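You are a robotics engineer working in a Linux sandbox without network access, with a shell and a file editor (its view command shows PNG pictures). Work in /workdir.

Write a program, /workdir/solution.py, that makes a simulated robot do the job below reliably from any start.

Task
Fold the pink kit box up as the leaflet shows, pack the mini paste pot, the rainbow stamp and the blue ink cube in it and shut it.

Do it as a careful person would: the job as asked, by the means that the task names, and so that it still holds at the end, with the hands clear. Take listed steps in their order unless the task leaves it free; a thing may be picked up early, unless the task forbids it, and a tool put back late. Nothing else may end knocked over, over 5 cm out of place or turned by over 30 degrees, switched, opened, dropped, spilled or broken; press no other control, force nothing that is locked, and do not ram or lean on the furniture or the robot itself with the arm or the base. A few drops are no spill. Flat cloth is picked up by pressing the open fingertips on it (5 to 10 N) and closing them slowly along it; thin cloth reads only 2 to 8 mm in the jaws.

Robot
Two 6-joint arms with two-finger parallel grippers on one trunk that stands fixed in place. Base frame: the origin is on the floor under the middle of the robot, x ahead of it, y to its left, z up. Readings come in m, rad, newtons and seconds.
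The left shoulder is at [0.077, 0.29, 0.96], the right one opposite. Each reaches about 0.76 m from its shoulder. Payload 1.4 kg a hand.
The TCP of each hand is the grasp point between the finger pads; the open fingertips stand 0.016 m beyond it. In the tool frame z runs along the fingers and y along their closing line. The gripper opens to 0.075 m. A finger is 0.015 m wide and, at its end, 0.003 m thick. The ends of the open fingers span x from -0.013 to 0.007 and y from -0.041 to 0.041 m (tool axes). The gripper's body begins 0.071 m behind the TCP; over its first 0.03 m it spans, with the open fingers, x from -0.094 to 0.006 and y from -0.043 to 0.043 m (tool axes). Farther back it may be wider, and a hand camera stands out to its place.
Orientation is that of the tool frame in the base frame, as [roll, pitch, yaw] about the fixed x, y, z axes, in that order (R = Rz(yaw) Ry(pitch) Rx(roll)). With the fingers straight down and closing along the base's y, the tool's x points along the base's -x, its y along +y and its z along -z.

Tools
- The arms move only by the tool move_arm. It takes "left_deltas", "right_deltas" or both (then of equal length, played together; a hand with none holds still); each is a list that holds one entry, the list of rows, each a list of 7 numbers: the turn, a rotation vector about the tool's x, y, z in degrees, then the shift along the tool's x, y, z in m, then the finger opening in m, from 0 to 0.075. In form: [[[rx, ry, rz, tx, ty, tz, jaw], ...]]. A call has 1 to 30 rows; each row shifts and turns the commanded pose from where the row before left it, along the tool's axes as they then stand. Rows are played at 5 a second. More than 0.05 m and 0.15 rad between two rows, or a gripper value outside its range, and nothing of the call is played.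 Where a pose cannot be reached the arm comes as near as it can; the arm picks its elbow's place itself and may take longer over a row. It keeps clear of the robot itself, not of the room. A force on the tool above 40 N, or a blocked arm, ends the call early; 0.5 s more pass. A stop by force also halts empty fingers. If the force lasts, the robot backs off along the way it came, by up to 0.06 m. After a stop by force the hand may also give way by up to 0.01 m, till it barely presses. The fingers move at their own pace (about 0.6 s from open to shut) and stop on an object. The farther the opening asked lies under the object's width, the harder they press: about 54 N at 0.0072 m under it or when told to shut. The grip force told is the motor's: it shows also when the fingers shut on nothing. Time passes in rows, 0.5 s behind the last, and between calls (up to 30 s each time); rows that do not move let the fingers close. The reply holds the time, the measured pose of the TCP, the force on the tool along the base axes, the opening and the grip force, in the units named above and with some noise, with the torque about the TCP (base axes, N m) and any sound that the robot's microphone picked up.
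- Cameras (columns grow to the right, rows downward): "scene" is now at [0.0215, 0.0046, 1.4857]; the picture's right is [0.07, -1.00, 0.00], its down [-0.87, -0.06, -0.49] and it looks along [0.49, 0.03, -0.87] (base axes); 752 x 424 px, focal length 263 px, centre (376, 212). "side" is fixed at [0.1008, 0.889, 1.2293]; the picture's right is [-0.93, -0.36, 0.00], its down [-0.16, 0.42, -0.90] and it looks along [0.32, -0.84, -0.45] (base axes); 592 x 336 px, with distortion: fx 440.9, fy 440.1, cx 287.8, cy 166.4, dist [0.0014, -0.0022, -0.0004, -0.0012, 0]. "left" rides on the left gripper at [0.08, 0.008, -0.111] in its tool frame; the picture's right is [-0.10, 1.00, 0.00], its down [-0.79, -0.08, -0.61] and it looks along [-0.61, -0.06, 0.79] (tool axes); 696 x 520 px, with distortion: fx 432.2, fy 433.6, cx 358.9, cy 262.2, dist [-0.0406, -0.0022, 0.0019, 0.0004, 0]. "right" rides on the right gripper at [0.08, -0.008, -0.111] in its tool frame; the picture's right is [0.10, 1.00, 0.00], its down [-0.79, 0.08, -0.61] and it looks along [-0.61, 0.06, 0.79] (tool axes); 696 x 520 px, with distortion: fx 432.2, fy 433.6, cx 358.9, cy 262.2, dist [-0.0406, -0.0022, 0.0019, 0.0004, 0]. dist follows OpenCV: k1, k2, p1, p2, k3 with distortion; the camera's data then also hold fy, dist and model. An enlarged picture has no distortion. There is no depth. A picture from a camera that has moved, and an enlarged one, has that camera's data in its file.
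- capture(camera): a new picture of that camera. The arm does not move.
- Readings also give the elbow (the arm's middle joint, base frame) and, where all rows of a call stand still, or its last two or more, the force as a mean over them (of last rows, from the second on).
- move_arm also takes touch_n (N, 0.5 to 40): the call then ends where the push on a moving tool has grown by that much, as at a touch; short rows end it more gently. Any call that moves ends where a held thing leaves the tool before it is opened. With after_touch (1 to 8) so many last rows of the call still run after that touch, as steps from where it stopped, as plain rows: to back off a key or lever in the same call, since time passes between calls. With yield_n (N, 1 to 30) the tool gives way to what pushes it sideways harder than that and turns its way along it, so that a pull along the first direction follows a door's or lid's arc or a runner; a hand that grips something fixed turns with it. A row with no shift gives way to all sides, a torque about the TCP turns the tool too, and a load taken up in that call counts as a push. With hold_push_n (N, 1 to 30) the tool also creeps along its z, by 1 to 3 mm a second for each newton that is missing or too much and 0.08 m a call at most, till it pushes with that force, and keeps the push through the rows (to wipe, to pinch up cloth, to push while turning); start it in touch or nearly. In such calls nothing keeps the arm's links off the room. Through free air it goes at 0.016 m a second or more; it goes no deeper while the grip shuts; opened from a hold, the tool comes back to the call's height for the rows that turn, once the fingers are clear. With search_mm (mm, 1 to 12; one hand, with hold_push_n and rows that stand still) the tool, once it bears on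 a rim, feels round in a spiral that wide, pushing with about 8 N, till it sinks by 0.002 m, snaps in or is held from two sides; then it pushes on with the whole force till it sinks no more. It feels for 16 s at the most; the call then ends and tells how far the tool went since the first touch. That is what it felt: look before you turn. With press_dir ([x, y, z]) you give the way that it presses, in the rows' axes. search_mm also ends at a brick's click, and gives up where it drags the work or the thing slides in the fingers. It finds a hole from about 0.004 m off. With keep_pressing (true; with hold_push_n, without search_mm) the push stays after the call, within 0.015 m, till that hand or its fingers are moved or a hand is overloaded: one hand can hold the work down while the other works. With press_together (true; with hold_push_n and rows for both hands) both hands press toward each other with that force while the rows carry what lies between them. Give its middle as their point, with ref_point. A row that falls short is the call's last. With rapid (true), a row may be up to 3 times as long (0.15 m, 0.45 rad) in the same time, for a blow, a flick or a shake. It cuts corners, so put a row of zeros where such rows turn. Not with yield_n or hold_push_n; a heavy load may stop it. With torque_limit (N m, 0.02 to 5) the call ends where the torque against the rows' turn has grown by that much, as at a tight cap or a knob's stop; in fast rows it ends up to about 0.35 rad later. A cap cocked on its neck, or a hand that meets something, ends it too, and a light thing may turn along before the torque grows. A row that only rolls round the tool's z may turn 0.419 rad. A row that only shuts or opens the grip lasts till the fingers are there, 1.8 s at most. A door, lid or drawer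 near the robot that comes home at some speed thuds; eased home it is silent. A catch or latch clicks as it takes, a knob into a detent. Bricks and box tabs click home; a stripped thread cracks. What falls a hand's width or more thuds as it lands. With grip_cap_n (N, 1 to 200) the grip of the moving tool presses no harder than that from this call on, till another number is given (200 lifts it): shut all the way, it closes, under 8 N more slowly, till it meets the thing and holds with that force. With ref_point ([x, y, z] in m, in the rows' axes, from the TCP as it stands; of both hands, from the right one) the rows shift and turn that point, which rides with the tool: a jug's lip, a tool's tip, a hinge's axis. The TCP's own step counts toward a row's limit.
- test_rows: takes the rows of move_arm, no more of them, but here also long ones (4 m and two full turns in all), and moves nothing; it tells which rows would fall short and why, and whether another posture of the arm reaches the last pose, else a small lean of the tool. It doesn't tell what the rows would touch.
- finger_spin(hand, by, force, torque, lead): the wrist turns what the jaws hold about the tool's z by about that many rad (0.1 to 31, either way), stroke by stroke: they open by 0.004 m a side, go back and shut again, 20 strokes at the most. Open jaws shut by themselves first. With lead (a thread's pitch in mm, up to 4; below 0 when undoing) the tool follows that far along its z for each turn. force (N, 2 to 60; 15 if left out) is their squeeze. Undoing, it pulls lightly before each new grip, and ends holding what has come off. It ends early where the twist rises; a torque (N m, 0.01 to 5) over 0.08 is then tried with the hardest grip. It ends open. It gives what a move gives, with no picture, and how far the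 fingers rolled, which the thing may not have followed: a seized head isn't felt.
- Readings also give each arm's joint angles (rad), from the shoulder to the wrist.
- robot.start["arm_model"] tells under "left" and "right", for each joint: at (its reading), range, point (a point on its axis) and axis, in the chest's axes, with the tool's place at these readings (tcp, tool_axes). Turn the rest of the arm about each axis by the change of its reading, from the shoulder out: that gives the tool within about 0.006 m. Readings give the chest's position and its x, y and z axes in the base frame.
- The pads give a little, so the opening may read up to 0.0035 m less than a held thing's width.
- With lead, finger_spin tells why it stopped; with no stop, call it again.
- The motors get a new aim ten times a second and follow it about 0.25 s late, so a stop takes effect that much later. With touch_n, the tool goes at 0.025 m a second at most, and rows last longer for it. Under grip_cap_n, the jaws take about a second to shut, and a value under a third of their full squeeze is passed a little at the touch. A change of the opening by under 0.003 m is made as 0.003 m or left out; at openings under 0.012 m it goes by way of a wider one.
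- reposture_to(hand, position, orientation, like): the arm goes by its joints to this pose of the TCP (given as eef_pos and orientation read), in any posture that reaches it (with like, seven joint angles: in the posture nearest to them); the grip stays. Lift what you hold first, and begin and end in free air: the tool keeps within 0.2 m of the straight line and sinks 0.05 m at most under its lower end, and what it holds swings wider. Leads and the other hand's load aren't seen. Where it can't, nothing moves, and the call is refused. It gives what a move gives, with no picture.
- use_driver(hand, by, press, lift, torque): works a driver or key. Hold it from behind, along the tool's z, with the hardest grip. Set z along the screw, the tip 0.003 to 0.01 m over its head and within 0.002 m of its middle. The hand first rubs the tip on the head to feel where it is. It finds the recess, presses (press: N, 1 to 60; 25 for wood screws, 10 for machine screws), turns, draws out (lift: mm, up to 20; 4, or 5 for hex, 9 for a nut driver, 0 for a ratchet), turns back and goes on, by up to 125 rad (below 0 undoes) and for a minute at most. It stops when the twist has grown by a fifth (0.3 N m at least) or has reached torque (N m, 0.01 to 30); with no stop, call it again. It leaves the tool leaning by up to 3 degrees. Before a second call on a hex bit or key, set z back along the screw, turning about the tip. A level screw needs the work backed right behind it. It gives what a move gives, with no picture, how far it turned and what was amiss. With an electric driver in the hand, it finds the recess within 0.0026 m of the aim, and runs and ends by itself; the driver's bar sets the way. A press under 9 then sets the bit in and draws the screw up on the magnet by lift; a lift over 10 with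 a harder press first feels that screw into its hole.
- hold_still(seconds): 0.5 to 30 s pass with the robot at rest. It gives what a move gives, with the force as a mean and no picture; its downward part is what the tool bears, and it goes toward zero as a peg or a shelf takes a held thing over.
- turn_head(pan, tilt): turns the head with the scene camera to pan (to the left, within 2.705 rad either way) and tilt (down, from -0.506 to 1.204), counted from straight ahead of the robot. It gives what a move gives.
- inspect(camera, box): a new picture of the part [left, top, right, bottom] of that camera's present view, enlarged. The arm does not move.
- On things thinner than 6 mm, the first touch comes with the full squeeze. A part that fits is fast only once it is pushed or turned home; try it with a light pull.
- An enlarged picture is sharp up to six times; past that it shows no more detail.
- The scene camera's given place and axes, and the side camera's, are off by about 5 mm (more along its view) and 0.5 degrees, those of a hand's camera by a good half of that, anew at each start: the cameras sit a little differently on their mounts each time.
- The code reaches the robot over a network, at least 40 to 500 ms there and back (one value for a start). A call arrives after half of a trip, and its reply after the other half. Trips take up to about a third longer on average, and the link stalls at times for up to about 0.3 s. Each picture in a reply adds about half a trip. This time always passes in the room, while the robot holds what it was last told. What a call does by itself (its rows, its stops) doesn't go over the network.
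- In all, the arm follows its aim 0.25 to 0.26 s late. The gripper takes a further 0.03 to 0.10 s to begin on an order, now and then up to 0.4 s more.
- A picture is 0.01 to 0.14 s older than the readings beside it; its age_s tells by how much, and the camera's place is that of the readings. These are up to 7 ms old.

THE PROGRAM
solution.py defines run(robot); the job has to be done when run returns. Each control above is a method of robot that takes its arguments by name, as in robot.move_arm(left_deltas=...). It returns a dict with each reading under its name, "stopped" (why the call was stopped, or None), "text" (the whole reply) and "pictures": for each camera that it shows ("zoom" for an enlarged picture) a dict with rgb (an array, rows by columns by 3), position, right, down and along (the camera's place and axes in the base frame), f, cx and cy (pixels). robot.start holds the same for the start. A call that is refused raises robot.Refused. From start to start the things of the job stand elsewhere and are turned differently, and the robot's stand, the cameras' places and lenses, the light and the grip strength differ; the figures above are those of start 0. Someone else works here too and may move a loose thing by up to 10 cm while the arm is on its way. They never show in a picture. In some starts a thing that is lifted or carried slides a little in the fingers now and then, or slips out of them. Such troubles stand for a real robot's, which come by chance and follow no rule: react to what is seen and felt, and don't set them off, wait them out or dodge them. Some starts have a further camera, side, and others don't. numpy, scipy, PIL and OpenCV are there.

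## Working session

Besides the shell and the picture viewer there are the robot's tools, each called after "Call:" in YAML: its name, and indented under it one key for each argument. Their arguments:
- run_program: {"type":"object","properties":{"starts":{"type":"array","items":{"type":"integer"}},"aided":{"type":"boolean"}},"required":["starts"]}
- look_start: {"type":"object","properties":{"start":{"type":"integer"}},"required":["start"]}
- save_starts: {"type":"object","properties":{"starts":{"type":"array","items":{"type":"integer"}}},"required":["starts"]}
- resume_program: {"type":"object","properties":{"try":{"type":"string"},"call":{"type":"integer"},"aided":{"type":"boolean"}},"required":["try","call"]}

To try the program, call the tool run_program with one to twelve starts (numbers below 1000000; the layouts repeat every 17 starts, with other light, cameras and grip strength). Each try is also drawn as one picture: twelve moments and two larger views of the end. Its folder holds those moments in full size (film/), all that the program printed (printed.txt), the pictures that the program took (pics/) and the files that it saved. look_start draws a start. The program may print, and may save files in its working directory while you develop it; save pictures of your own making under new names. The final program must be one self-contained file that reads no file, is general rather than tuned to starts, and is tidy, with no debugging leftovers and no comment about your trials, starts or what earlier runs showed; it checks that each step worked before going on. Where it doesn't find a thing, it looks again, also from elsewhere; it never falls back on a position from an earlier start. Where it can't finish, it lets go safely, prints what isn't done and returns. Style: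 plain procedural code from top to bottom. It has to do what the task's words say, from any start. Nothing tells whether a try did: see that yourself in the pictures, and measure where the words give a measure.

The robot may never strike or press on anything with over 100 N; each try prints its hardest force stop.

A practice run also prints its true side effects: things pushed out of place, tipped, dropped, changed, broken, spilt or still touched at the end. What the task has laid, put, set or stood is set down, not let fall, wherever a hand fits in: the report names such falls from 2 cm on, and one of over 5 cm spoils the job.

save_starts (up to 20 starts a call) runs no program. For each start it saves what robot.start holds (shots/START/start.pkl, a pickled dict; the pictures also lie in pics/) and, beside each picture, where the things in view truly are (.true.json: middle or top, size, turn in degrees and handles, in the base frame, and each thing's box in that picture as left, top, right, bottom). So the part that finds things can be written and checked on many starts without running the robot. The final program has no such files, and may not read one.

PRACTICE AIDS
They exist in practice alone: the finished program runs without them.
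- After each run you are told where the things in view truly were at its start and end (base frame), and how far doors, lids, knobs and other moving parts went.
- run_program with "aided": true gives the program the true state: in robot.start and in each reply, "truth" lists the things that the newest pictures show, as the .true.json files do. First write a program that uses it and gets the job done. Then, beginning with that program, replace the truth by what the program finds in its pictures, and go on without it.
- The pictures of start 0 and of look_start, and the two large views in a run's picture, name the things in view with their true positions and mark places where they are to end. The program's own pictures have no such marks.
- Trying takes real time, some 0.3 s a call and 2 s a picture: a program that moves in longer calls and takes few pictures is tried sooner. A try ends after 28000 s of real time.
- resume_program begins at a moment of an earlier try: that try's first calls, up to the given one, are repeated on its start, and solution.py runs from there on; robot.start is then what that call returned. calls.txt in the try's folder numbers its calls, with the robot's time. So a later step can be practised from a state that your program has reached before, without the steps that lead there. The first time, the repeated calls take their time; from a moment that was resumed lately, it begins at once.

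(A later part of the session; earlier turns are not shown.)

```bash
cd /workdir && cat dev/core.py dev/ctl.py dev/geo.py
```

```text
import numpy as np, cv2
from scipy.optimize import least_squares
from scipy.spatial.distance import cdist
from scipy.spatial.transform import Rotation
H = ('left', 'right')
S = {}
X, Y, Z = np.eye(3)
DOWN = np.diag([-1., 1, -1])
class Trouble(Exception):
    """A step did not go as it should."""
# ---- poses (all of these take one or many) ---------------------------------------------
inv = np.linalg.inv
def unit(v):
    return v / np.maximum(1e-9, np.linalg.norm(v, axis=-1, keepdims=True))
def dot(a, b):
    return (a * b).sum(-1, keepdims=True)
def grid(*axes):
    return [a.ravel() for a in np.meshgrid(*[np.array(a, float) for a in axes])]
def turns(axis, deg):
    """Rotation matrices about one axis."""
    K = np.cross(np.eye(3), unit(np.array(axis, float))); t = np.radians(deg)[..., None, None]
    return np.eye(3) + np.sin(t) * K + (1 - np.cos(t)) * (K @ K)
def poses(R, p, at=(0, 0, 0)):
    """Poses with the rotations R whose own point `at` lies on p."""
    p = p - (R @ np.array(at, float)[..., None])[..., 0]; G = np.zeros(p.shape[:-1] + (4, 4))
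    G[..., :3, :3] = R; G[..., :3, 3] = p; G[..., 3, 3] = 1
    return G
def tf(M, P):
    """Points under a pose."""
    P = np.asarray(P, float)
    return M[..., :3, :3] @ P + M[..., :3, 3] if P.ndim == 1 else P @ np.swapaxes(M[..., :3, :3], -1, -2) + M[..., None, :3, 3]
def rv(M):
    return Rotation.from_matrix(M[..., :3, :3]).as_rotvec()
def Rv(v):
    return Rotation.from_rotvec(v).as_matrix()
def nudge(x):
    """Poses from rotation vectors and shifts."""
    return poses(Rv(x[..., :3]), x[..., 3:6])
def moved(G, d):
    return poses(G[..., :3, :3], G[..., :3, 3] + d)
def backed(G, d):
    """Poses of a tool drawn back along its fingers."""
    return moved(G, -d * G[..., :3, 2])
def between(A, B, t, at=(0, 0, 0)):
    return poses(A[:3, :3] @ Rv(rv(inv(A) @ B) * t), tf(A, at) * (1 - t) + tf(B, at) * t, at)
def apart(A, B, at=(0, 0, 0)):
    """How far two poses differ: metres and degrees."""
    return np.linalg.norm(tf(A, at) - tf(B, at)), np.degrees(np.linalg.norm(rv(inv(A) @ B)))
# ---- the arms' kinematics ------------------------------------------------------------------
JOINTS = [0, 1, 3, 4, 5, 6]
TIP = np.array([0.001, 0, 0.016])
WRIST = np.array([-0.044, 0, -0.166])
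def make_arm(start, h):
    m = start['arm_model'][h]; chest = np.array(start['chest position'])
    a = dict(at=np.array(m['at'])[JOINTS], range=np.array(m['range'])[JOINTS], point=np.array(m['point'])[JOINTS] + chest, axis=unit(np.array(m['axis'])[JOINTS]),
             tool=poses(Rv(rv(np.array(m['tool_axes']).T)), m['tcp'] + chest), screw=np.zeros((6, 4, 4)), error=np.zeros(18))
    a['screw'][:, :3, :3] = np.cross(np.eye(3), a['axis'][:, None]); a['screw'][:, :3, 3] = np.cross(a['point'], a['axis'])
    angles, _, axes = arm_angles(a, a['tool']); a['sign'] = np.sign(dot(axes, a['axis'])[:, 0]); a['zero'] = a['at'] - a['sign'] * angles
    a['safe'] = a['range'] + np.outer([0, 0, 0, 0, 1, 0], [0.15, -0.15]); a['safe'][2, 0] = a['zero'][2] + 0.3
    return a
def chain(a, q):
    """The tool's pose for the joint angles q, a point on each joint's axis, and the axes."""
    t = (np.asarray(q) - a['at'])[..., None, None]; M = np.eye(4) + np.sin(t) * a['screw'] + (1 - np.cos(t)) * (a['screw'] @ a['screw'])
    for i in range(1, 6): M[..., i, :, :] = M[..., i - 1, :, :] @ M[..., i, :, :]
    return M[..., 5, :, :] @ a['tool'], np.einsum('...ij,...j', M[..., :3, :3], a['point']) + M[..., :3, 3], np.einsum('...ij,...j', M[..., :3, :3], a['axis'])
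def fk(a, q):
    return chain(a, q)[0]
def ik(a, G, q):
    """Joint angles near q that put the tool at G."""
    for _ in range(30):
        M, P, A = chain(a, q); e = np.r_[G[:3, 3] - M[:3, 3], 0.2 * rv(G @ inv(M))]
        if np.linalg.norm(e) < 2e-5: break
        J = np.c_[np.cross(A, M[:3, 3] - P), 0.2 * A].T; d = np.linalg.solve(J.T @ J + 1e-5 * np.eye(6), J.T @ e)
        q = q + d * min(1, 0.5 / np.abs(d).max())
    return q
def arm_angles(a, G):
    """Plain geometric angles that put the tool at the poses G, the arm's joint centres, and its axes."""
    W = tf(G, WRIST); x, z = G[..., :3, 0], G[..., :3, 2]; base = a['point'][0]
    psi = np.arctan2(W[..., 1] - base[1], W[..., 0] - base[0]); u = np.stack([np.cos(psi), np.sin(psi), 0 * psi], -1); n = np.cross(Z, u)
    pitch = np.arctan2((z * u).sum(-1), z[..., 2]) % (2 * np.pi) - np.pi / 2
    e = np.cos(pitch)[..., None] * u - np.sin(pitch)[..., None] * Z; across = np.cross(e, n)
    shoulder = np.r_[base[:2], a['point'][1][2]] + 0.02 * u; J4 = W - 0.0742 * e; d = J4 - shoulder
    L1, L2 = np.linalg.norm(np.diff(a['point'][1:4], axis=0), axis=1); D = np.linalg.norm(d, axis=-1); dip = np.arctan2(-d[..., 2], (d * u).sum(-1))
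    upper = dip - np.arccos(np.clip((L1 ** 2 + D ** 2 - L2 ** 2) / (2 * L1 * D), -1, 1)); lower = dip + np.arccos(np.clip((L2 ** 2 + D ** 2 - L1 ** 2) / (2 * L2 * D), -1, 1))
    elbow = shoulder + L1 * (np.cos(upper)[..., None] * u - np.sin(upper)[..., None] * Z)
    angles = np.stack([psi, upper, lower - upper, pitch - lower, np.arcsin(np.clip((z * n).sum(-1), -1, 1)), np.arctan2((x * np.cross(z, across)).sum(-1), (x * across).sum(-1))], -1)
    return angles, np.stack([shoulder, elbow, J4, J4 + 0.05 * across, W + 0.05 * across, W], -2), np.stack([Z + 0 * u, n, n, n, across, z], -2)
def misread(a, q, error=None):
    """How far the joints truly stand from the readings q: by an offset each, and as if the arm's foot were a little displaced."""
    error = a['error'] if error is None else error; _, P, A = chain(a, q)
    J = np.swapaxes(np.concatenate([A, np.cross(A, a['point'][0] - P)], -1), -1, -2)
    d = np.linalg.solve(J + 1e-9 * np.eye(6), np.broadcast_to(error[6:12, None], J.shape[:-1] + (1,)))[..., 0]
    return error[:6] + d * 0.15 / np.maximum(0.15, np.abs(d).max(-1, keepdims=True))
def as_read(a, q, rounds=6):
    """The readings at which the joints truly stand at q."""
    read = q - a['error'][:6]
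    for _ in range(rounds): read = q - misread(a, read)
    return read
def margin(a, q, limits='range'):
    """How far the joints stay from their limits, both truly and by their readings."""
    inside = lambda q: np.minimum(q - a[limits][:, 0], a[limits][:, 1] - q).min(-1); room = np.array(inside(q)); k = room > 0
    room[k] = np.minimum(room[k], inside(as_read(a, q[k], 1)))
    return room
def postures(h, G):
    """Joint angles for poses of a hand."""
    a = S['arm'][h]; middle = a['range'].mean(1)
    return (a['sign'] * arm_angles(a, G)[0] + a['zero'] - middle + np.pi) % (2 * np.pi) - np.pi + middle
def room(h, G):
    return margin(S['arm'][h], postures(h, G), 'safe')
def other(h):
    return 'left' if h == 'right' else 'right'
# ---- driving the soft arms ---------------------------------------------------------------
BAND = np.radians([0.28, 1.0, 0.75, 0.6, 0.5, 0.45])  # how far friction keeps each joint from its command
PLAY = np.radians([0.11, 0.06, 0.03, 0.04, 0.06, 0.03])
FLEX = np.radians([0, 0.045, 0.03, 0.25, 0.4, 0])
STIFF = np.array([75, 75, 75, 11, 10, 8.])
def sag(a, q):
    """How far the links hang from their motors under their own weight."""
    M, P, A = chain(a, q); middles = np.array([*(P[1:4] + P[2:5]) / 2, P[5], tf(M, [-0.04, 0, -0.09])]); weights = np.array([14.4, 9.6, 4.6, 3.9, 6.9])
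    torque = np.array([0] + [np.cross(weights[j - 1:] @ (middles[j - 1:] - P[j]), -Z) @ A[j] for j in range(1, 6)])
    return FLEX * torque + np.radians([0, 0, 0, 0.1, 0.07, 0.1]) * np.tanh(torque / 0.08)
def setup(robot):
    S.update(robot=robot, arm={h: make_arm(robot.start, h) for h in H}, held={}, things={}, missing=set(SIZES), loose=set(), heard='')
    S['balance'] = {c: white_balance(robot.start['pictures'][c]['rgb']) for c in ('scene', *H)}; take(robot.start, H)
    for h, a in S['arm'].items(): a.update(up=BAND + PLAY, down=-BAND - PLAY, jaw=min(0.075, gap(h)), mount=inv(read_pose(robot.start, h)) @ camera_pose(robot.start['pictures'][h]))
def read_pose(reply, h):
    return poses(Rotation.from_euler('xyz', reply[h + '_orientation']).as_matrix(), np.array(reply[h + '_eef_pos']))
def take(reply, stopped=()):
    """Take in a reply's readings; the hands that were stopped are now told to stay where they are."""
    S['r'] = reply
    for h, a in S['arm'].items():
        a['read'] = ik(a, read_pose(reply, h), np.array(reply[h + '_joint angles'])[JOINTS])
        if h in stopped: a['sent'] = a['read']
        q = a['read'] + misread(a, a['read']); a['cmd'] = a['sent'] + misread(a, a['sent']); a['sag'] = sag(a, q)
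        a['give'] = a['sag'] - PLAY * np.clip(2 * (a['cmd'] - q) / BAND, -1, 1); a['q'] = q + a['give']
        if h in stopped: a.update(aim=a['q'], push=np.zeros(3))
def call(control, **arguments):
    """Use one of the robot's controls, and note the sounds in its reply."""
    try: reply = getattr(S['robot'], control)(**arguments)
    except S['robot'].Refused as refusal: raise Trouble(refusal)
    S['heard'] += ' '.join(line for line in reply['text'].split('\n') if 'heard' in line); logcall(control, reply)
    return reply
def dwell(seconds):
    take(call('hold_still', seconds=seconds))
def here(h):
    return fk(S['arm'][h], S['arm'][h]['q'])
def aim(h):
    return fk(S['arm'][h], S['arm'][h]['aim'])
def miss(h):
    return tf(here(h), TIP) - tf(aim(h), TIP)
def lag(a):
    return a['cmd'] + a['sag'] - a['q']
def gap(h):
    return S['r'][h + '_finger_gap']
def play(rows, **options):
    """Play rows of six joint readings and an opening for each hand."""
    while len(next(iter(rows.values()))):
        deltas = {}
        for h, r in rows.items():
            a = S['arm'][h]; G = fk(a, np.vstack([a['sent'], r[:30, :6]])); D = inv(G[:-1]) @ G[1:]
            deltas[h + '_deltas'] = [np.c_[np.degrees(rv(D)), D[:, :3, 3], np.clip(r[:30, 6], 0, 0.075)].tolist()]
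        reply = call('move_arm', **deltas, **options); why = str(reply['stopped'] or ''); short = [line for line in reply['text'].split('\n') if 'out of reach' in line]
        for h, r in rows.items(): S['arm'][h].update(sent=r[:30][-1, :6], jaw=r[:30][-1, 6])
        if 'left the tool' in why:
            for h in rows: S['arm'][h]['sent'] = ik(S['arm'][h], read_pose(reply, h), S['arm'][h]['read'])
            take(reply); rows = {h: r[int(why.split('row ')[1].split()[0]) - 1:] for h, r in rows.items()}
        elif why or short: take(reply, rows); raise Trouble(why + ' '.join(short))
        else: take(reply); rows = {h: r[30:] for h, r in rows.items()}
def send(commands, **options):
    """Send lists of (joint command, opening) to the hands, cut into rows that are short enough."""
    n = max(len(c) for c in commands.values()); rows = {}; cuts = np.ones(n, int)
    for h, c in commands.items():
        a = S['arm'][h]; c = c + c[-1:] * (n - len(c)); read = np.clip(as_read(a, np.array([q for q, _ in c])), a['range'][:, 0] + 0.004, a['range'][:, 1] - 0.004)
        rows[h] = np.vstack([a['sent'], read]); G = fk(a, rows[h]); D = inv(G[:-1]) @ G[1:]
        cuts = np.maximum(cuts, np.maximum(np.linalg.norm(D[:, :3, 3], axis=1) / 0.045, np.linalg.norm(rv(D), axis=1) / 0.135).astype(int) + 1)
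    for h, r in rows.items():
        jaws = [jaw for _, jaw in commands[h]]
        rows[h] = np.array([np.r_[r[k] + (r[k + 1] - r[k]) * (i + 1) / cuts[k], jaws[min(k, len(jaws) - 1)]] for k in range(n) for i in range(cuts[k])])
    play(rows, **options)
def grip(h, opening, newton=None):
    send({h: [(S['arm'][h]['cmd'], opening)]}, **({} if newton is None else {'grip_cap_n': newton}))
def tip_jacobian(a, q):
    M, P, A = chain(a, q)
    return np.cross(A, tf(M, TIP) - P).T
def lead(a, path, push):
    """Joint commands for a joint path, led by the lag from friction and by the push to be exerted (one for the end, or one for each point)."""
    middle, half = (a['up'] + a['down']) / 2, (a['up'] - a['down']) / 2; push = np.array(push, float); out = []
    drag, last = (a['drag'], a['aim']) if a['push'].any() else (np.clip((lag(a) - middle) / half, -1, 1), a['q'])
    if push.ndim == 1: push = [a['push'] + (push - a['push']) * min(1, (k + 1) / min(3, len(path))) for k in range(len(path))]
    for q, force in zip(path, push):
        drag = np.clip(drag + (q - last) / (0.12 * half), -1, 1); last = q
        out.append(q - sag(a, q) + middle + drag * half + force @ tip_jacobian(a, q) / STIFF)
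    a.update(push=np.array(force), drag=drag, aim=path[-1])
    return out
def run_joints(paths, jaws={}, push={}):
    send({h: list(zip(lead(S['arm'][h], p, push.get(h, [0, 0, 0])), np.broadcast_to(jaws.get(h, S['arm'][h]['jaw']), len(p)))) for h, p in paths.items()})
def swing(h, stops, jaw):
    """Go through free air by way of these joint angles, and learn from it how far each joint lags."""
    a = S['arm'][h]; path = joint_path([a['aim']] + list(stops)); run_joints({h: list(path)}, {h: jaw})
    d = path[-1] - path[max(0, len(path) - 3)]; e = np.clip(lag(a), -2.5 * BAND, 2.5 * BAND)
    a['up'] = a['up'] + 0.25 * (e - a['up']) * (d > BAND); a['down'] = a['down'] + 0.25 * (e - a['down']) * (d < -BAND)
    short = np.maximum(0, BAND - (a['up'] - a['down'])) / 2; a['up'] = a['up'] + short; a['down'] = a['down'] - short
def joint_path(stops, step=0.08):
    return np.vstack([np.vstack([np.linspace(a, b, int(np.abs(b - a).max() / step) + 2)[1:], b]) for a, b in zip(stops[:-1], stops[1:])])[:-1]
def line(step=0.01, turn=5, jaws={}, push={}, **ways):
    """Straight moves of the fingertips through poses; both hands keep in step from pose to pose."""
    ways = {h: [aim(h)] + (w if isinstance(w, list) else [w]) for h, w in ways.items()}
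    n = max(len(w) for w in ways.values()); ways = {h: w + w[-1:] * (n - len(w)) for h, w in ways.items()}
    cuts = [max(1, *[int(np.ceil(max(np.array(apart(w[k - 1], w[k], TIP)) / [step, turn]) - 1e-6)) for w in ways.values()]) for k in range(1, n)]; paths = {}
    for h, w in ways.items():
        a = S['arm'][h]; G = np.array([between(w[k], w[k + 1], i / cut, TIP) for k, cut in enumerate(cuts) for i in range(1, cut + 1)]); path = [a['aim']]
        for g in G: path.append(ik(a, g, path[-1]))
        paths[h] = np.array(path[1:])
        if np.abs(fk(a, paths[h]) - G).max() > 0.003 or margin(a, paths[h]).min() < min(0, margin(a, a['aim']) - 0.005): raise Trouble('the %s hand cannot reach so far' % h)
    run_joints(paths, jaws, push)
FEW_JOINTS = [[0], [1], [2], [3], [4], [0, 1], [0, 2], [0, 3], [1, 4], [2, 4], [3, 4], [1, 2], [1, 3], [2, 3], [0, 1, 2], [0, 1, 3], [0, 2, 3], [1, 2, 4], [1, 3, 4], [2, 3, 4]]
def settle(h, within=0.0008):
    """Bring the fingertip onto its aim, moving as few joints as will do."""
    a = S['arm'][h]
    for _ in range(6):
        if np.linalg.norm(miss(h)) < within: break
        J = tip_jacobian(a, a['q']); e = a['aim'] - a['q']; tries = []
        for k in FEW_JOINTS:
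            d = np.zeros(6); d[k] = np.linalg.solve(J[:, k].T @ J[:, k] + 0.0009 * np.eye(len(k)), 0.0009 * e[k] - miss(h) @ J[:, k])
            tries.append((np.sum((J @ d + miss(h)) ** 2) + 0.0009 * np.sum((d - e) ** 2) + np.sum((0.14 * BAND[k] * J[:, k]) ** 2), d))
        d = min(tries, key=lambda t: t[0])[1]; now = lag(a)
        send({h: [(a['q'] - a['sag'] + d + np.select([d > 0, d < 0], [np.maximum(now, 0.9 * a['up']), np.minimum(now, 0.9 * a['down'])], 0.6 * now), a['jaw'])]})
# ---- the box: panels in the flat blank's frame (x across, y toward the lid) ------
CARD = 0.0015
SIDES = ['right side', 'left side']
FRONT = ['front wall', 'wall top', 'inner wall', 'left front ear', 'right front ear']
def both(half):
    return half + [(-x, y) for x, y in half[::-1]]
PANELS = {'floor': (None, (0, 0), (0, 1), both([(.081, -.0845), (.081, .0845)])),
          'front wall': ('floor', (0, -.0845), (0, -1), both([(.082, -.1366), (.082, -.0845)])),
          'wall top': ('front wall', (0, -.1366), (0, -1), both([(.079, -.1413), (.079, -.1366)])),
          'inner wall': ('wall top', (0, -.1413), (0, -1), both([(.076, -.1918), (.0788, -.1413)])),
          'back wall': ('floor', (0, .0845), (0, 1), both([(.082, .0845), (.082, .1369)])),
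          'lid': ('back wall', (0, .1369), (0, 1), both([(.0775, .1369), (.0775, .299)])),
          'flap': ('lid', (0, .299), (0, 1), both([(.073, .299), (.0615, .3422)]))}
for s, w in ((-1, 'left '), (1, 'right ')):
    for name, parent, at, out, shape in (
            ('side', 'floor', (.081, 0), (s, 0), [(.081, -.0826), (.1332, -.0826), (.1332, .0826), (.081, .0826)]),
            ('front ear', w + 'side', (.1075, -.0822), (0, -1), [(.0832, -.1418), (.1215, -.1418), (.1318, -.1218), (.1318, -.0822), (.0832, -.0822)]),
            ('back ear', w + 'side', (.1075, .0822), (0, 1), [(.0832, .0822), (.1318, .0822), (.1318, .119), (.1215, .139), (.0832, .139)]),
            ('lid wing', 'lid', (.0775, .218), (s, 0), [(.0775, .141), (.087, .1432), (.0955, .149), (.1045, .161), (.1222, .19), (.1222, .2758), (.0775, .2932)])):
        PANELS[w + name] = (parent, (s * at[0], at[1]), out, [(s * x, y) for x, y in shape][::s])
def fold(name, deg):
    """The turn of a panel about its crease, in its parent's flat frame."""
    at = np.r_[PANELS[name][1], CARD / 2]
    return poses(turns(np.cross(np.r_[PANELS[name][2], 0], Z), deg), at, at)
def frames(B, ang):
    F = {'floor': B}
    for name, panel in list(PANELS.items())[1:]:
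        F[name] = F[panel[0]] @ fold(name, ang[name])
    return F
def crease(name):
    """A point on a panel's crease, the way out from it and the way along it, in the flat frame."""
    out = np.r_[PANELS[name][2], 0]
    return np.r_[PANELS[name][1], CARD / 2], out, np.cross(out, Z)
def state(B=None, ang={}):
    """The box's pose and angles, with some changes."""
    return (S['B'] if B is None else B), {**S['ang'], **ang}
def panel_path(name, states):
    return np.array([frames(B, ang)[name] for B, ang in states])
def panel(name):
    return S['things'][name] if name in SIZES else frames(S['B'], S['ang'])[name]
def level(M, at=(0, 0, 0)):
    """A pose turned upright about its own point `at`."""
    return poses(turns(Z, np.degrees(np.arctan2(M[1, 0], M[0, 0]))), tf(M, at), at)
def samples(shape):
    c = np.array(shape); pts = [a + (b - a) * t for a, b in zip(c, np.roll(c, 1, 0)) for t in np.arange(0, 1, 0.009 / np.linalg.norm(b - a))]
    pts += [(x, y) for x in np.arange(c[:, 0].min() + 0.01, c[:, 0].max(), 0.013) for y in np.arange(c[:, 1].min() + 0.01, c[:, 1].max(), 0.013)
            if cv2.pointPolygonTest(np.float32(c), (x, y), True) > 0.004]
    return np.c_[pts, np.full(len(pts), CARD / 2)]
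DOTS = {name: samples(panel[3]) for name, panel in PANELS.items()}
POT, STAMP, CUBE = 'mini paste pot', 'rainbow stamp', 'blue ink cube'
SIZES = {POT: (0.04, 0.04, 0.028), STAMP: (0.045, 0.035, 0.022), CUBE: (0.035, 0.035, 0.02)}
def rim(name):
    """The outline of a thing's foot."""
    return (turns(Z, np.arange(0, 360, 22.5)) @ X)[:, :2] * 0.02 if name == POT else np.array(both([(0.5, -0.5), (0.5, 0.5)])) * SIZES[name][:2]
DOTS.update({name: np.vstack([samples(rim(name)) + z * size[2] * Z for z in (0.4, 1)]) for name, size in SIZES.items()})
BOARD = np.array([0.16, 0.4])
def on_board(P):
    """How far the points lie inside the board's rim."""
    return (BOARD - np.abs(tf(inv(S['board']), P)[..., :2])).min(-1)
def cloud(skip=(), B=None, ang={}):
    """Points on the box (with some angles changed, some panels left out) and on the loose things."""
    F = {**frames(S['B'] if B is None else B, {**S['ang'], **ang}), **S['things']}
    return np.vstack([tf(F[n], DOTS[n]) for n in F if n not in skip] + [[0, 0, 0]])
# ---- clearance ---------------------------------------------------------------------
def hand_distance(P, jaw):
    """Distance (never too great) from points in the tool's frame to the gripper."""
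    x, y, z = P[..., 0], np.abs(P[..., 1]), P[..., 2]; v = y - jaw / 2
    back = np.minimum(-0.729 * (x + 0.004) + 0.684 * (z - 0.016), -0.353 * (x + 0.05) + 0.936 * (z + 0.033))
    wide = np.linalg.norm(np.maximum(0, [x - 0.006, np.maximum(z - 0.016, -0.071 - z), np.maximum(-v, 0.94 * (v - np.interp(z, [-0.057, -0.013, 0.016], [0.022, 0.006, 0.003])))]), axis=0)
    finger = np.maximum(wide, np.maximum(back, -0.095 - x))
    plate = np.linalg.norm(np.maximum(0, [np.abs(x + 0.044) - 0.05, y - 0.045, np.abs(z + 0.079) - 0.009]), axis=0)
    motor = np.linalg.norm([x + 0.044, y, np.maximum(0, np.abs(z + 0.145) - 0.04)], axis=0) - 0.031
    camera = np.linalg.norm([np.maximum(0, np.abs(x - 0.03) - 0.06), y, z + 0.122], axis=0) - np.interp(x, [0.05, 0.08], [0.016, 0.024])
    return np.minimum(np.minimum(finger, plate), np.minimum(motor, camera))
def hand_gap(G, jaw, P):
    return hand_distance((P - G[..., None, :3, 3]) @ G[..., :3, :3], jaw).min(-1)
HAND = np.vstack([np.linspace(a, b, 5) for s in (1, -1) for a, b in (([0.003, 0, 0.013, 0.004], [0.003, s * 0.022, -0.06, 0.004]), ([-0.003, 0, 0.013, 0.004], [-0.09, s * 0.022, -0.06, 0.004]),
                                                                     ([-0.085, s * 0.034, -0.08, 0.01], [-0.003, s * 0.034, -0.08, 0.01]))] +
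                 [np.linspace([-0.044, 0, -0.1, 0.029], [-0.044, 0, -0.19, 0.029], 5), [[0.0895, 0, -0.122, 0.018], [0.05, 0, -0.122, 0.012], [0.015, 0, -0.122, 0.014]]])
SPREAD = np.outer(np.repeat([0.5, 0, -0.5, 0], [10, 5, 10, 13]), [0, 1, 0, 0])
TIPS = [0, 5, 15, 20]
def arm_balls(h, G, jaw):
    """Balls (x, y, z, radius) that cover a hand, then its arm."""
    b = HAND + SPREAD * np.asarray(jaw)[..., None, None]; centres = arm_angles(S['arm'][h], G)[1]; out = [np.concatenate([b[..., :3] @ np.swapaxes(G[..., :3, :3], -1, -2) + G[..., None, :3, 3], np.broadcast_to(HAND[:, 3:], G.shape[:-2] + (len(HAND), 1))], -1)]
    for i, n, r in ((0, 3, 0.055), (1, 6, 0.042), (2, 1, 0.04), (3, 2, 0.038), (4, 1, 0.036)):
        c = centres[..., i, None, :] + (centres[..., i + 1, None, :] - centres[..., i, None, :]) * (np.arange(1, n + 1) / n)[:, None]
        out.append(np.concatenate([c, np.full(c.shape[:-1] + (1,), r)], -1))
    return np.concatenate(out, -2)
def swept(h, G, jaw):
    return arm_balls(h, G, jaw).reshape(-1, 4)
def beam_gap(b):
    return np.linalg.norm(np.maximum(0, [b[..., 0] - 0.15, b[..., 2] - 0.85, 0.798 - b[..., 2]]), axis=0) - b[..., 3]
def may_push(h, G, force):
    """Whether the robot will take the commands that make a hand push so from the poses G."""
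    a = S['arm'][h]; q = postures(h, G); M, P, A = chain(a, q); sent = as_read(a, q + np.cross(A, tf(M, TIP)[..., None, :] - P) @ force / STIFF, 1)
    return beam_gap(arm_balls(h, fk(a, sent), 0.02)).min(-1) > 0.018
def room_gap(h, G, b):
    """Clearance of an arm's balls from the robot's beam (truly, and as the robot reckons), the table and what stands round the board."""
    r = b[..., 3]; u, v, z = np.moveaxis(tf(inv(S['board']), b[..., :3]), -1, 0)
    off = ((fk(S['arm'][h], as_read(S['arm'][h], postures(h, G), 1)) - G) @ [0, 0, -0.07, 1])[..., None, :]
    beam = np.minimum(beam_gap(b) - 0.004, beam_gap(b + off) - 0.015)
    leaflet = np.maximum(np.maximum(0.2 + 0.35 * z - u, z - 0.27), np.maximum(v - 0.32, -0.38 - v)) - r
    tins = np.maximum(np.maximum(0.42 - np.abs(v), z - 0.04), 0.02 - u) - r
    table = np.where(np.isin(np.arange(r.shape[-1]), TIPS), 1, z - r + 0.004)
    return np.minimum.reduce([beam, leaflet, tins, table, v + 0.6 - r]).min(-1)
def rival_of(h):
    return swept(other(h), aim(other(h)), S['arm'][other(h)]['jaw'])
def gaps(G, balls, jaw, near, rival):
    """Clearance of each pose of a motion from the points `near` (one set, or one for each pose) and from the other arm."""
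    sets = near if isinstance(near, list) else [near] * len(G); out = []
    for g, b, P, jaw in zip(G, balls, sets, np.broadcast_to(jaw, len(G))):
        close = P[np.linalg.norm(P - tf(g, [-0.02, 0, -0.08]), axis=1) < 0.17]
        out.append((min(hand_gap(g, jaw, close) if len(close) else 1, (cdist(b[-10:, :3], P[::3]) - b[-10:, 3:]).min()),
                    (cdist(b[:, :3], rival[:, :3]) - b[:, 3:] - rival[:, 3]).min() if len(rival) else 1))
    return np.array(out)
def best(h, G, jaw, cost=0, near=None, need=0.004, rival=None, tries=150):
    """Index and score of the best of the motions G (candidates by poses); the score is infinite if none will do."""
    q = postures(h, G); free = margin(S['arm'][h], q, 'safe').min(1); score = cost + 6 * np.maximum(0, 0.35 - free)
    ok = np.flatnonzero((free > 0.07) & (np.abs(np.diff(q, axis=1)).max((1, 2), initial=0) < 2) & np.isfinite(score))
    ok = ok[np.argsort(score[ok])[:1500]]; balls = arm_balls(h, G[ok], jaw); fixed = room_gap(h, G[ok], balls).min(1)
    score = score[ok] + 40 * np.maximum(0, 0.015 - fixed) + np.where(fixed < 0.003, np.inf, 0)
    near = cloud() if near is None else near; found = (0, np.inf)
    if rival is None: rival = rival_of(h)
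    for n, i in enumerate(np.argsort(score)):
        if score[i] >= found[1] or (n > tries and found[1] < np.inf): break
        clear, away = gaps(G[ok[i]], balls[i], jaw, near, rival).min(0)
        total = score[i] + 100 * max(0, need + 0.008 - clear) + 40 * max(0, 0.05 - away)
        if clear >= need and away > 0.022 and total < found[1]: found = (ok[i], total)
    return found
def choose(what, h, G, *args, **kw):
    i, score = best(h, G, *args, **kw)
    if score == np.inf: raise Trouble('the %s hand finds no way to %s' % (h, what))
    note(what, h, '%.2f' % score)
    return i
def stances(most, step=12):
    """Rotations of a tool that leans up to `most` degrees from straight down, any way round; and their lean."""
    a, b, roll = grid(np.arange(-5, 6) * step, np.arange(-5, 6) * step, np.arange(0, 360, 30)); lean = np.hypot(a, b); k = lean <= most
    return Rv(np.radians(np.c_[a, b, 0 * a][k])) @ turns(Z, roll[k]) @ DOWN, lean[k]
```

```bash
cd /workdir && cat dev/act.py dev/job5.py
```

```text
# ---- moves -----------------------------------------------------------------------------
REST = {'left': poses(turns(Z, -65) @ turns(Y, -20) @ DOWN, np.array([0.25, 0.44, 0.95])), 'right': poses(turns(Z, 45) @ turns(Y, -28) @ DOWN, np.array([0.31, -0.27, 0.98]))}
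BALL = np.array([0.001, 0, 0.0125])  # the middle of the shut fingers' end
def posture(h, G):
    return ik(S['arm'][h], G, postures(h, G))
def clearance(h, Q, jaw, near, rival, least=-1):
    """How freely the arm stands at each of the joint angles Q; it stops short once some are under `least`."""
    G = fk(S['arm'][h], Q); balls = arm_balls(h, G, jaw); fixed = np.minimum(room_gap(h, G, balls), balls[:, TIPS, 2].min(1) - S['board'][2, 3] - 0.004)
    if (fixed < least).any(): return fixed
    clear, away = gaps(G, balls, jaw, near, rival).T
    return np.minimum.reduce([fixed + np.maximum(0, fixed - 0.003), clear, away / 2 - 0.007])
def detours(h, q, *around):
    """Free postures near the joint angles q."""
    a = S['arm'][h]; M = fk(a, q); R = M[:3, :3]; home = Y * np.sign(a['point'][0, 1])
    C = [poses(turn, M[:3, 3] + up * Z + aside * home - back * R[:, 2]) for aside, back in ((0, 0), (0, 0.05), (0.12, 0)) for up in (0, 0.05, 0.11, 0.18) for turn in (R, R @ Rv(rv(R.T @ DOWN) / 2))]
    Q = np.vstack([postures(h, np.array(C[2:] + [REST[h]])), q + np.random.default_rng(0).normal(size=(80, 6)) * [0.35, 0.3, 0.3, 0.3, 0.3, 0.4]]); Q = Q[margin(a, Q, 'safe') > 0.07]
    return list(Q[clearance(h, Q, *around) > 0.015][:30])
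def travel(h, G, jaw=None):
    """Swing through free air to the pose G, by way of other postures where something stands between."""
    a = S['arm'][h]; jaw = a['jaw'] if jaw is None else jaw; around = max(jaw, gap(h) * (jaw == a['jaw'])), cloud(), rival_of(h)
    nodes = [a['aim'], posture(h, G)]; ends = clearance(h, np.array(nodes), *around); known = {}
    def price(i, j):
        if (i, j) not in known:
            Q = joint_path([nodes[i], nodes[j]], 0.04); own = (ends - 0.002 + 0.02 * np.maximum(0, cdist(Q, nodes[:2], 'chebyshev') - 0.2)).min(1); least = np.minimum(0.003, own)
            clear = clearance(h, Q, *around, least); known[i, j] = 200 * max(0, (np.minimum(0.02, own) - clear).max()) if (clear >= least).all() else np.inf
        return known[i, j]
    way, score = [0, 1], price(0, 1)
    if score > 0:
        nodes += detours(h, nodes[0], *around); n = len(nodes); nodes += detours(h, nodes[1], *around); far = cdist(*[np.array(nodes) * [2, 2, 2, 1, 1, 0.5]] * 2, 'chebyshev') + 0.1; score += far[0, 1]
        ways = [[0, i, 1] for i in range(2, len(nodes))] + [[0, i, j, 1] for i in range(2, n) for j in range(n, len(nodes))]
        for w in sorted(ways, key=lambda w: far[w[:-1], w[1:]].sum()):
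            total = far[w[:-1], w[1:]].sum()
            for i, j in [(w[0], w[1]), (w[-2], w[-1]), (w[1], w[2])][:len(w) - 1]:
                if total < score: total += price(i, j)
            if total < score: way, score = w, total
    if score == np.inf: note('ends', ends, len(nodes)); raise Trouble('the %s hand finds no free way' % h)
    if jaw < a['jaw'] - 0.003: grip(h, jaw)
    swing(h, [nodes[i] for i in way[1:]], jaw)
def leave(h):
    """Draw a hand away from the box along the freest straight line."""
    A = aim(h); jaw = S['arm'][h]['jaw']; near = cloud(); a, b, d = grid([-0.8, -0.4, 0, 0.4, 0.8], [-0.8, -0.4, 0, 0.4, 0.8], [0.05, 0.08])
    way = np.c_[a, b, -np.ones(len(a))] @ A[:3, :3].T; way = unit(np.vstack([way, way + Z])) * np.r_[d, d][:, None]
    G = moved(A, way[:, None] * np.array([0.15, 0.3, 0.5, 0.75, 1])[:, None]); clear = hand_gap(G, jaw, near[np.linalg.norm(near - A[:3, 3], axis=1) < 0.25])
    cost = (np.maximum(0, [0.004, 0.006, 0.01, 0.015, 0.025] - clear) * [600, 400, 200, 100, 100]).sum(1) + np.where(way[:, 2] < 0, np.inf, 0) + 0.3 * np.tile(np.hypot(a, b), 2)
    i, score = best(h, G[:, 2:], jaw, cost, near, -0.01)
    line(**{h: G[i if score < np.inf else (cost + 30 * np.maximum(0, 0.05 - room(h, G).min(1))).argmin(), -1]})
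def resting_now(h):
    return np.abs(aim(h) - REST[h]).max() < 0.01
def rest(h):
    if not resting_now(h): travel(h, REST[h], 0.075 * (hand_gap(aim(h), 0.075, cloud()) > 0.01) or None)
def view_poses(h, target, far):
    """Poses from which a hand's camera sees a point past its fingers, and the way that it then looks."""
    R = stances(49)[0]; mount = S['arm'][h]['mount']; way = R @ unit(mount[:3, :3] @ [0, -0.25, 1])
    return poses(R, target - far * way, mount[:3, 3]), way
def view(h, target):
    """Look at a point from aslant with a hand's camera."""
    G, way = view_poses(h, target, 0.3); cost = 10 * np.abs(0.85 + way[:, 2]) + 0.2 * np.abs(postures(h, G) - S['arm'][h]['aim']).max(1)
    travel(h, G[choose('look', h, G[:, None], 0.075, cost, need=0.03)], 0.075)
    return look(h)
def look_again(name, h, most=0.02):
    """Look from close by; gives the shift that a plan for this panel or thing needs."""
    was = panel(name); seen = look(h); off = np.linalg.norm(tf(panel(name), DOTS[name]) - tf(was, DOTS[name]), axis=1).max()
    if name in SIZES and name not in seen: S['missing'].add(name); raise Trouble('the %s is not to be seen' % name)
    if off > most: raise Trouble('the %s lies %.0f mm from where it was expected' % (name, 1000 * off))
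    return panel(name) @ inv(was)
def bear(h, push, way):
    """Add to a hand's push until its fingertip has truly come as far along `way` as it is aimed."""
    for _ in range(4):
        short = -miss(h) @ way
        if abs(short) < 0.001: break
        push = push + way * np.clip(200 * short + 0.5 * np.sign(short), -2, 2); press(h, push)
def press(h, push=(0, 0, 0), rows=2):
    """Push without moving, or stop pushing."""
    line(**{h: [aim(h)] * rows}, push={h: push})
# ---- holding the box down with shut fingers ---------------------------------------------------
def pin_plan(h, name, rival, states=()):
    """Where shut fingers best hold a flat panel down, clear of the other arm's coming motion."""
    R, lean = stances(49); at, out, along = crease(name)
    s, r, k = grid(np.arange(-2, 3) * 0.025, np.arange(-2, 3) * 0.025 if name == 'floor' else [0.02, 0.028], range(len(R))); k = k.astype(int)
    P = tf(panel(name), at + s[:, None] * along + r[:, None] * out + CARD / 2 * Z); G = poses(R[k], P + 0.003 * Z, BALL); G = np.stack([moved(G, 0.075 * Z), G], 1)
    away = cdist(tf(G[:, 1], [-0.03, 0, -0.11]), rival[::3, :3]).min(1)
    cost = lean[k] / 40 + 6 * np.hypot(s, r) + 25 * np.maximum(0, 0.17 - away) + np.where((on_board(P) > 0.012) & may_push(h, G[:, 1], -18 * Z), 0, np.inf)
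    i, score = best(h, G, 0, cost, [cloud([name]), np.vstack([cloud([name], *s) for s in [state(), *states]])], rival=rival)
    return G[i], score
def with_pin(hands, G, jaw, cost, near, states=(), name='floor'):
    """The best of the motions G that leaves the other hand room to hold a panel: score, hand, index and the other hand's poses."""
    found = (np.inf, None, 0, None); body = tf(G[:, G.shape[1] // 2], [-0.044, 0, -0.15])[:, 1] - S['B'][1, 3]
    for h in hands:
        across = np.maximum(0, 0.15 + body * (1 if h == 'right' else -1)); tried = set()
        for shy in (2, 12, 40):
            i, score = best(h, G, jaw, cost + shy * across, near, 0.002, [], 30); score -= shy * across[i]
            if score >= found[0] or i in tried: continue
            P, more = pin_plan(other(h), name, swept(h, G[i], jaw), states); tried.add(i)
            if score + more < found[0]: found = (score + more, h, i, P)
    return found
def pin(h, G, force=16):
    line(**{h: moved(G, 0.008 * Z)}, step=0.02); line(**{h: G}, step=0.004); press(h, -force * Z, 3)
def unpin(h):
    press(h, rows=3); line(**{h: moved(aim(h), 0.075 * Z)}, step=0.02)
# ---- holding the box by a panel -----------------------------------------------------------------
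def pinches(name, along, depth, slant):
    """Grips on a panel's faces, in the flat frame: `along` its crease, `depth` from it, fingers at a slant; both ways round."""
    at, out, axis = crease(name); along, depth, slant, flip = grid(along, depth, slant, [0, 180]); R = turns(Z, slant) @ np.array([axis, Z, -out]).T @ turns(Z, flip)
    return poses(R, at + along[:, None] * axis + depth[:, None] * out), along, slant
def wall_grips(name):
    G, along, slant = pinches(name, np.arange(-0.06, 0.061, 0.015), [0.036], np.arange(-50, 51, 10))
    return moved(G, 0.0023 * Z * (name == 'front wall')), np.abs(slant) / 40 + 8 * np.abs(along)
def hold_motions(name, states, grips):
    """Motions that take a panel as it now is and bring it through the states, and the points that they have to keep clear of."""
    states = [state()] + states; G = panel_path(name, states) @ grips[:, None]
    return np.concatenate([backed(G[:, :1], 0.05), G], 1), [cloud(FRONT if name in FRONT else [name], *s) for s in states[:1] + states]
def can_follow(h, states):
    name, held = S['held'][h]; G, near = hold_motions(name, states, held[None])
    return best(h, G[:, 1:], 0.006, 0, near[1:], 0.001)[1] < 6
def took(h, name):
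    """Note how a hand, as it truly stands, holds a panel."""
    a = S['arm'][h]; a.update(aim=a['q'], push=np.zeros(3))
    if gap(h) < 0.0005: S['held'].pop(h, None); raise Trouble('the %s hand holds nothing of the %s' % (h, name))
    G = inv(panel(name)) @ aim(h); y = Z * np.sign(G[2, 1])
    S['held'][h] = (name, poses(Rv(np.cross(G[:3, 1], y)) @ G[:3, :3], np.r_[G[:2, 3], CARD / 2 + 0.0023 * (name == 'front wall')]))
def grasp(h, name, G, jaw=0.03):
    travel(h, backed(G, 0.045), jaw); G = look_again(name, h) @ G
    line(**{h: backed(G, 0.032)}); settle(h, 0.0015); line(**{h: G}, step=0.007); settle(h, 0.0015); grip(h, 0, 200); took(h, name); rep(h, 'held')
def hold(wall, states, hands=H, y=None):
    """Have a wall in a grip that can bring the box through the states; a grip that will not do is changed."""
    for h in list(S['held']):
        if can_follow(h, states): return h
        let_go(h); rest(h); look(h)
    grips, cost = wall_grips(wall); G, near = hold_motions(wall, states, grips)
    if y is not None: cost = cost + 25 * np.abs(grips[:, 1, 3] - y)
    (i, score), h = min([(best(h, G, 0.012, cost, near, 0.002, []), h) for h in hands], key=lambda plan: plan[0][1]); note('hold', wall, h, score)
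    if score == np.inf: raise Trouble('no hand finds a grip on the ' + wall)
    rest(other(h)); grasp(h, wall, G[i, 1])
    return h
def follow(states, push={}):
    """Bring the box through the states with the hands that hold it."""
    ways = {h: [] for h in S['held']}
    for B, ang in states:
        n = int((max(abs(ang[k] - S['ang'][k]) for k in ang) + apart(B, S['B'])[1]) / 8) + 1
        steps = [(between(S['B'], B, t), {k: S['ang'][k] * (1 - t) + ang[k] * t for k in ang}) for t in np.arange(1, n + 1) / n]
        for h, (name, held) in S['held'].items(): ways[h] += list(panel_path(name, steps) @ held)
        S['B'], S['ang'] = B, dict(ang)
    line(step=0.012, turn=4, push=push, **ways)
def let_go(h):
    del S['held'][h]; press(h); grip(h, 0.024); leave(h)
# ---- the job ---------------------------------------------------------------------------------
def find_blank():
    """Bring the hands out of the way, and find the flat blank and the board with the scene camera."""
    S['B'] = poses(np.eye(3), np.array([0.4, 0.1, 0.74])); S['board'] = moved(S['B'], 0.2 * X); S['ang'] = dict(FLAT); S['scene fix'] = np.eye(4)
    for h in H: swing(h, [posture(h, REST[h])], 0.075)
    for turn, most in ((0, 180), (180, 40), (0, 180)):
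        S['scene'] = call('capture', camera='scene')['pictures']['scene']; v = prepare('scene', S['scene'], camera_pose(S['scene']))
        S['board'] = S['B'] = search_box([v], S['B'] @ poses(turns(Z, turn), 0.15 * Y * (turn > 0)), 0.3, most)
        v = scene_view(tf(S['B'], np.c_[tuple(grid([-0.2, 0.2], [-0.4, 0.42], [0]))])); given = v['M']; S['B'] = slide_to_fit([v], S['B'], FLAT, 0.008)
        if fit_camera(v, 0.02, 0.03, (8, 4, 2, 2)) is not None: break
    else: raise Trouble('the flat blank is not to be seen')
    lift = given[:3, 3] - v['M'][:3, 3]; v['M'] = moved(v['M'], lift); S['board'] = S['B'] = moved(S['B'], lift); S['scene fix'] = v['M'] @ inv(given)
    find_board([v])
def lookouts(h, n):
    """Widely different postures, well above the board, from which a hand's camera sees the blank."""
    rng = np.random.default_rng(0); G, way = view_poses(h, S['B'][:3, 3], rng.uniform(0.23, 0.32, (len(stances(49)[0]), 1)))
    G = moved(G, rng.uniform(-1, 1, (len(G), 3)) * [0.04, 0.07, 0]); Q = postures(h, G); Q = Q[(way[:, 2] < -0.72) & (room(h, G) > 0.1) & (G[:, 2, 3] > S['B'][2, 3] + 0.09)]
    Q = Q[clearance(h, Q, 0.075, cloud(), rival_of(h)) > 0.04]; weight = [2, 2, 2, 1.5, 1.5, 1]; picked = [cdist(Q * weight, [Q.mean(0) * weight]).argmin()]
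    while len(picked) < n: picked.append(cdist(Q * weight, Q[picked] * weight).min(1).argmax())
    return fk(S['arm'][h], Q[picked[:1] + sorted(picked[1:], key=lambda i: Q[i, 5])])
def calibrate():
    """Learn how the arms truly stand, by looking at the blank with each hand's camera; a hand starts anew if the blank was moved meanwhile."""
    seen = {h: [] for h in H}; first = S['scene fix']; views = []
    for h in H:
        for _ in range(3):
            seen[h], own, a = [], [], S['arm'][h]
            for G in [REST[h], *lookouts(h, 10)]:
                travel(h, G, 0.075); v = hand_view(h); v['M'] = S['B'] @ inv(slide_to_fit([v], S['B'], FLAT, 0.032)) @ v['M']; weights = fit_camera(v, 0.07, 0.03, (24, 16, 8, 4, 2, 2))
                if weights is None: note('no fit'); continue
                v['M'] = inv(S['scene fix']) @ v['M']; seen[h].append((a['read'], a['give'], v['M'], weights)); own.append(v); misfit = fit_arms(seen, first); note('cal', h, misfit)
            rest(h); was = S['B']; look()
            if len(own) > 5 and apart(was, S['B'])[0] < 0.003: break
            a['error'] = np.zeros(18); take(S['r']); a['aim'] = a['q']
        else: raise Trouble('the %s camera does not see the blank' % h)
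        views += own
    share = find_board([{**v, 'M': S['scene fix'] @ v['M']} for v in views]); note('board', share)
    if share < 0.3: raise Trouble('the board is not to be seen')
    look(*H)
def hands_off():
    """Ease off, let go and bring both hands to rest."""
    for h in H:
        a = S['arm'][h]
        if resting_now(h): continue
        if a['push'].any(): press(h)
        if h in S['held']: let_go(h)
        elif hand_gap(aim(h), a['jaw'], cloud()) < 0.012: grip(h, min(0.075, gap(h) + 0.02), 200); leave(h)
    for h in sorted(H, key=lambda h: -aim(h)[2, 3]): rest(h)
def ensure(what, done, step, keep=False):
    """Do a step until it is seen to be done; with `keep`, the right hand goes on holding the tray."""
    for _ in range(S.get('tries', 4)):
        if done(): return mark(what)
        try:
            note('==', what)
            if S['missing']: find_missing()
            else: step()
            if keep: rest('left')
            else: hands_off()
        except Trouble as trouble:
            print('%s: %s' % (what, trouble)); hands_off()
        look(*H)
    if not done(): raise Trouble(what)
    mark(what)
def do_job():
    ang = lambda name: S['ang'][name]
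    ensure('find the things', lambda: not S['missing'], find_missing)
    if max(ang(n) for n in SIDES) < 25:
        place = S['place'] = placement(); slid = moved(S['B'], -max(0, 0.02 - overhang(np.array(-0.04))) * S['board'][:3, 0])
        zone = footprint([between(S['B'], slid, t) for t in (0, 0.5)] + [between(slid, place, t) for t in np.linspace(0, 1, 5)])
        for name in SIZES: ensure('clear the ' + name, lambda: not in_way(name, zone), lambda: set_aside(name, zone))
    if min(ang(n) for n in SIDES) < 22:
        place = S['place']; ensure('start the sides', lambda: min(ang(n) for n in SIDES) > 22, lambda: start_sides(place))
    if ang('front wall') < 15:
        if ang('right front ear') < 20:
            for name in SIDES: ensure('fold the ' + name, lambda: ang(name) > 75, lambda: fold_side(name))
        for name in ('right front ear', 'right back ear', 'left front ear', 'left back ear'): ensure('fold the ' + name, lambda: ang(name) > 70, lambda: fold_ear(name, 145))
    ensure('roll the front wall', lambda: ang('front wall') > 86 and front_angles()[1] > 172, raise_front)
    S['loose'] -= {*FRONT, *SIDES}; S['ang'].update(dict.fromkeys(FRONT + SIDES, 90))
    for name in ('right back ear', 'left back ear'): ensure('refold the ' + name, lambda: ang(name) > 87, lambda: refold(name), True)
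    for name, least in (('right lid wing', 90), ('left lid wing', 90), ('flap', 52)): ensure('fold the ' + name, lambda: ang(name) > least, lambda: twist(name), name != 'flap')
    for name in SIZES: ensure('pack the ' + name, lambda: packed(name), lambda: pack(name))
    ensure('shut the lid', lambda: ang('lid') > 87 and ang('back wall') > 85 and ang('flap') > 75, shut_lid)
```

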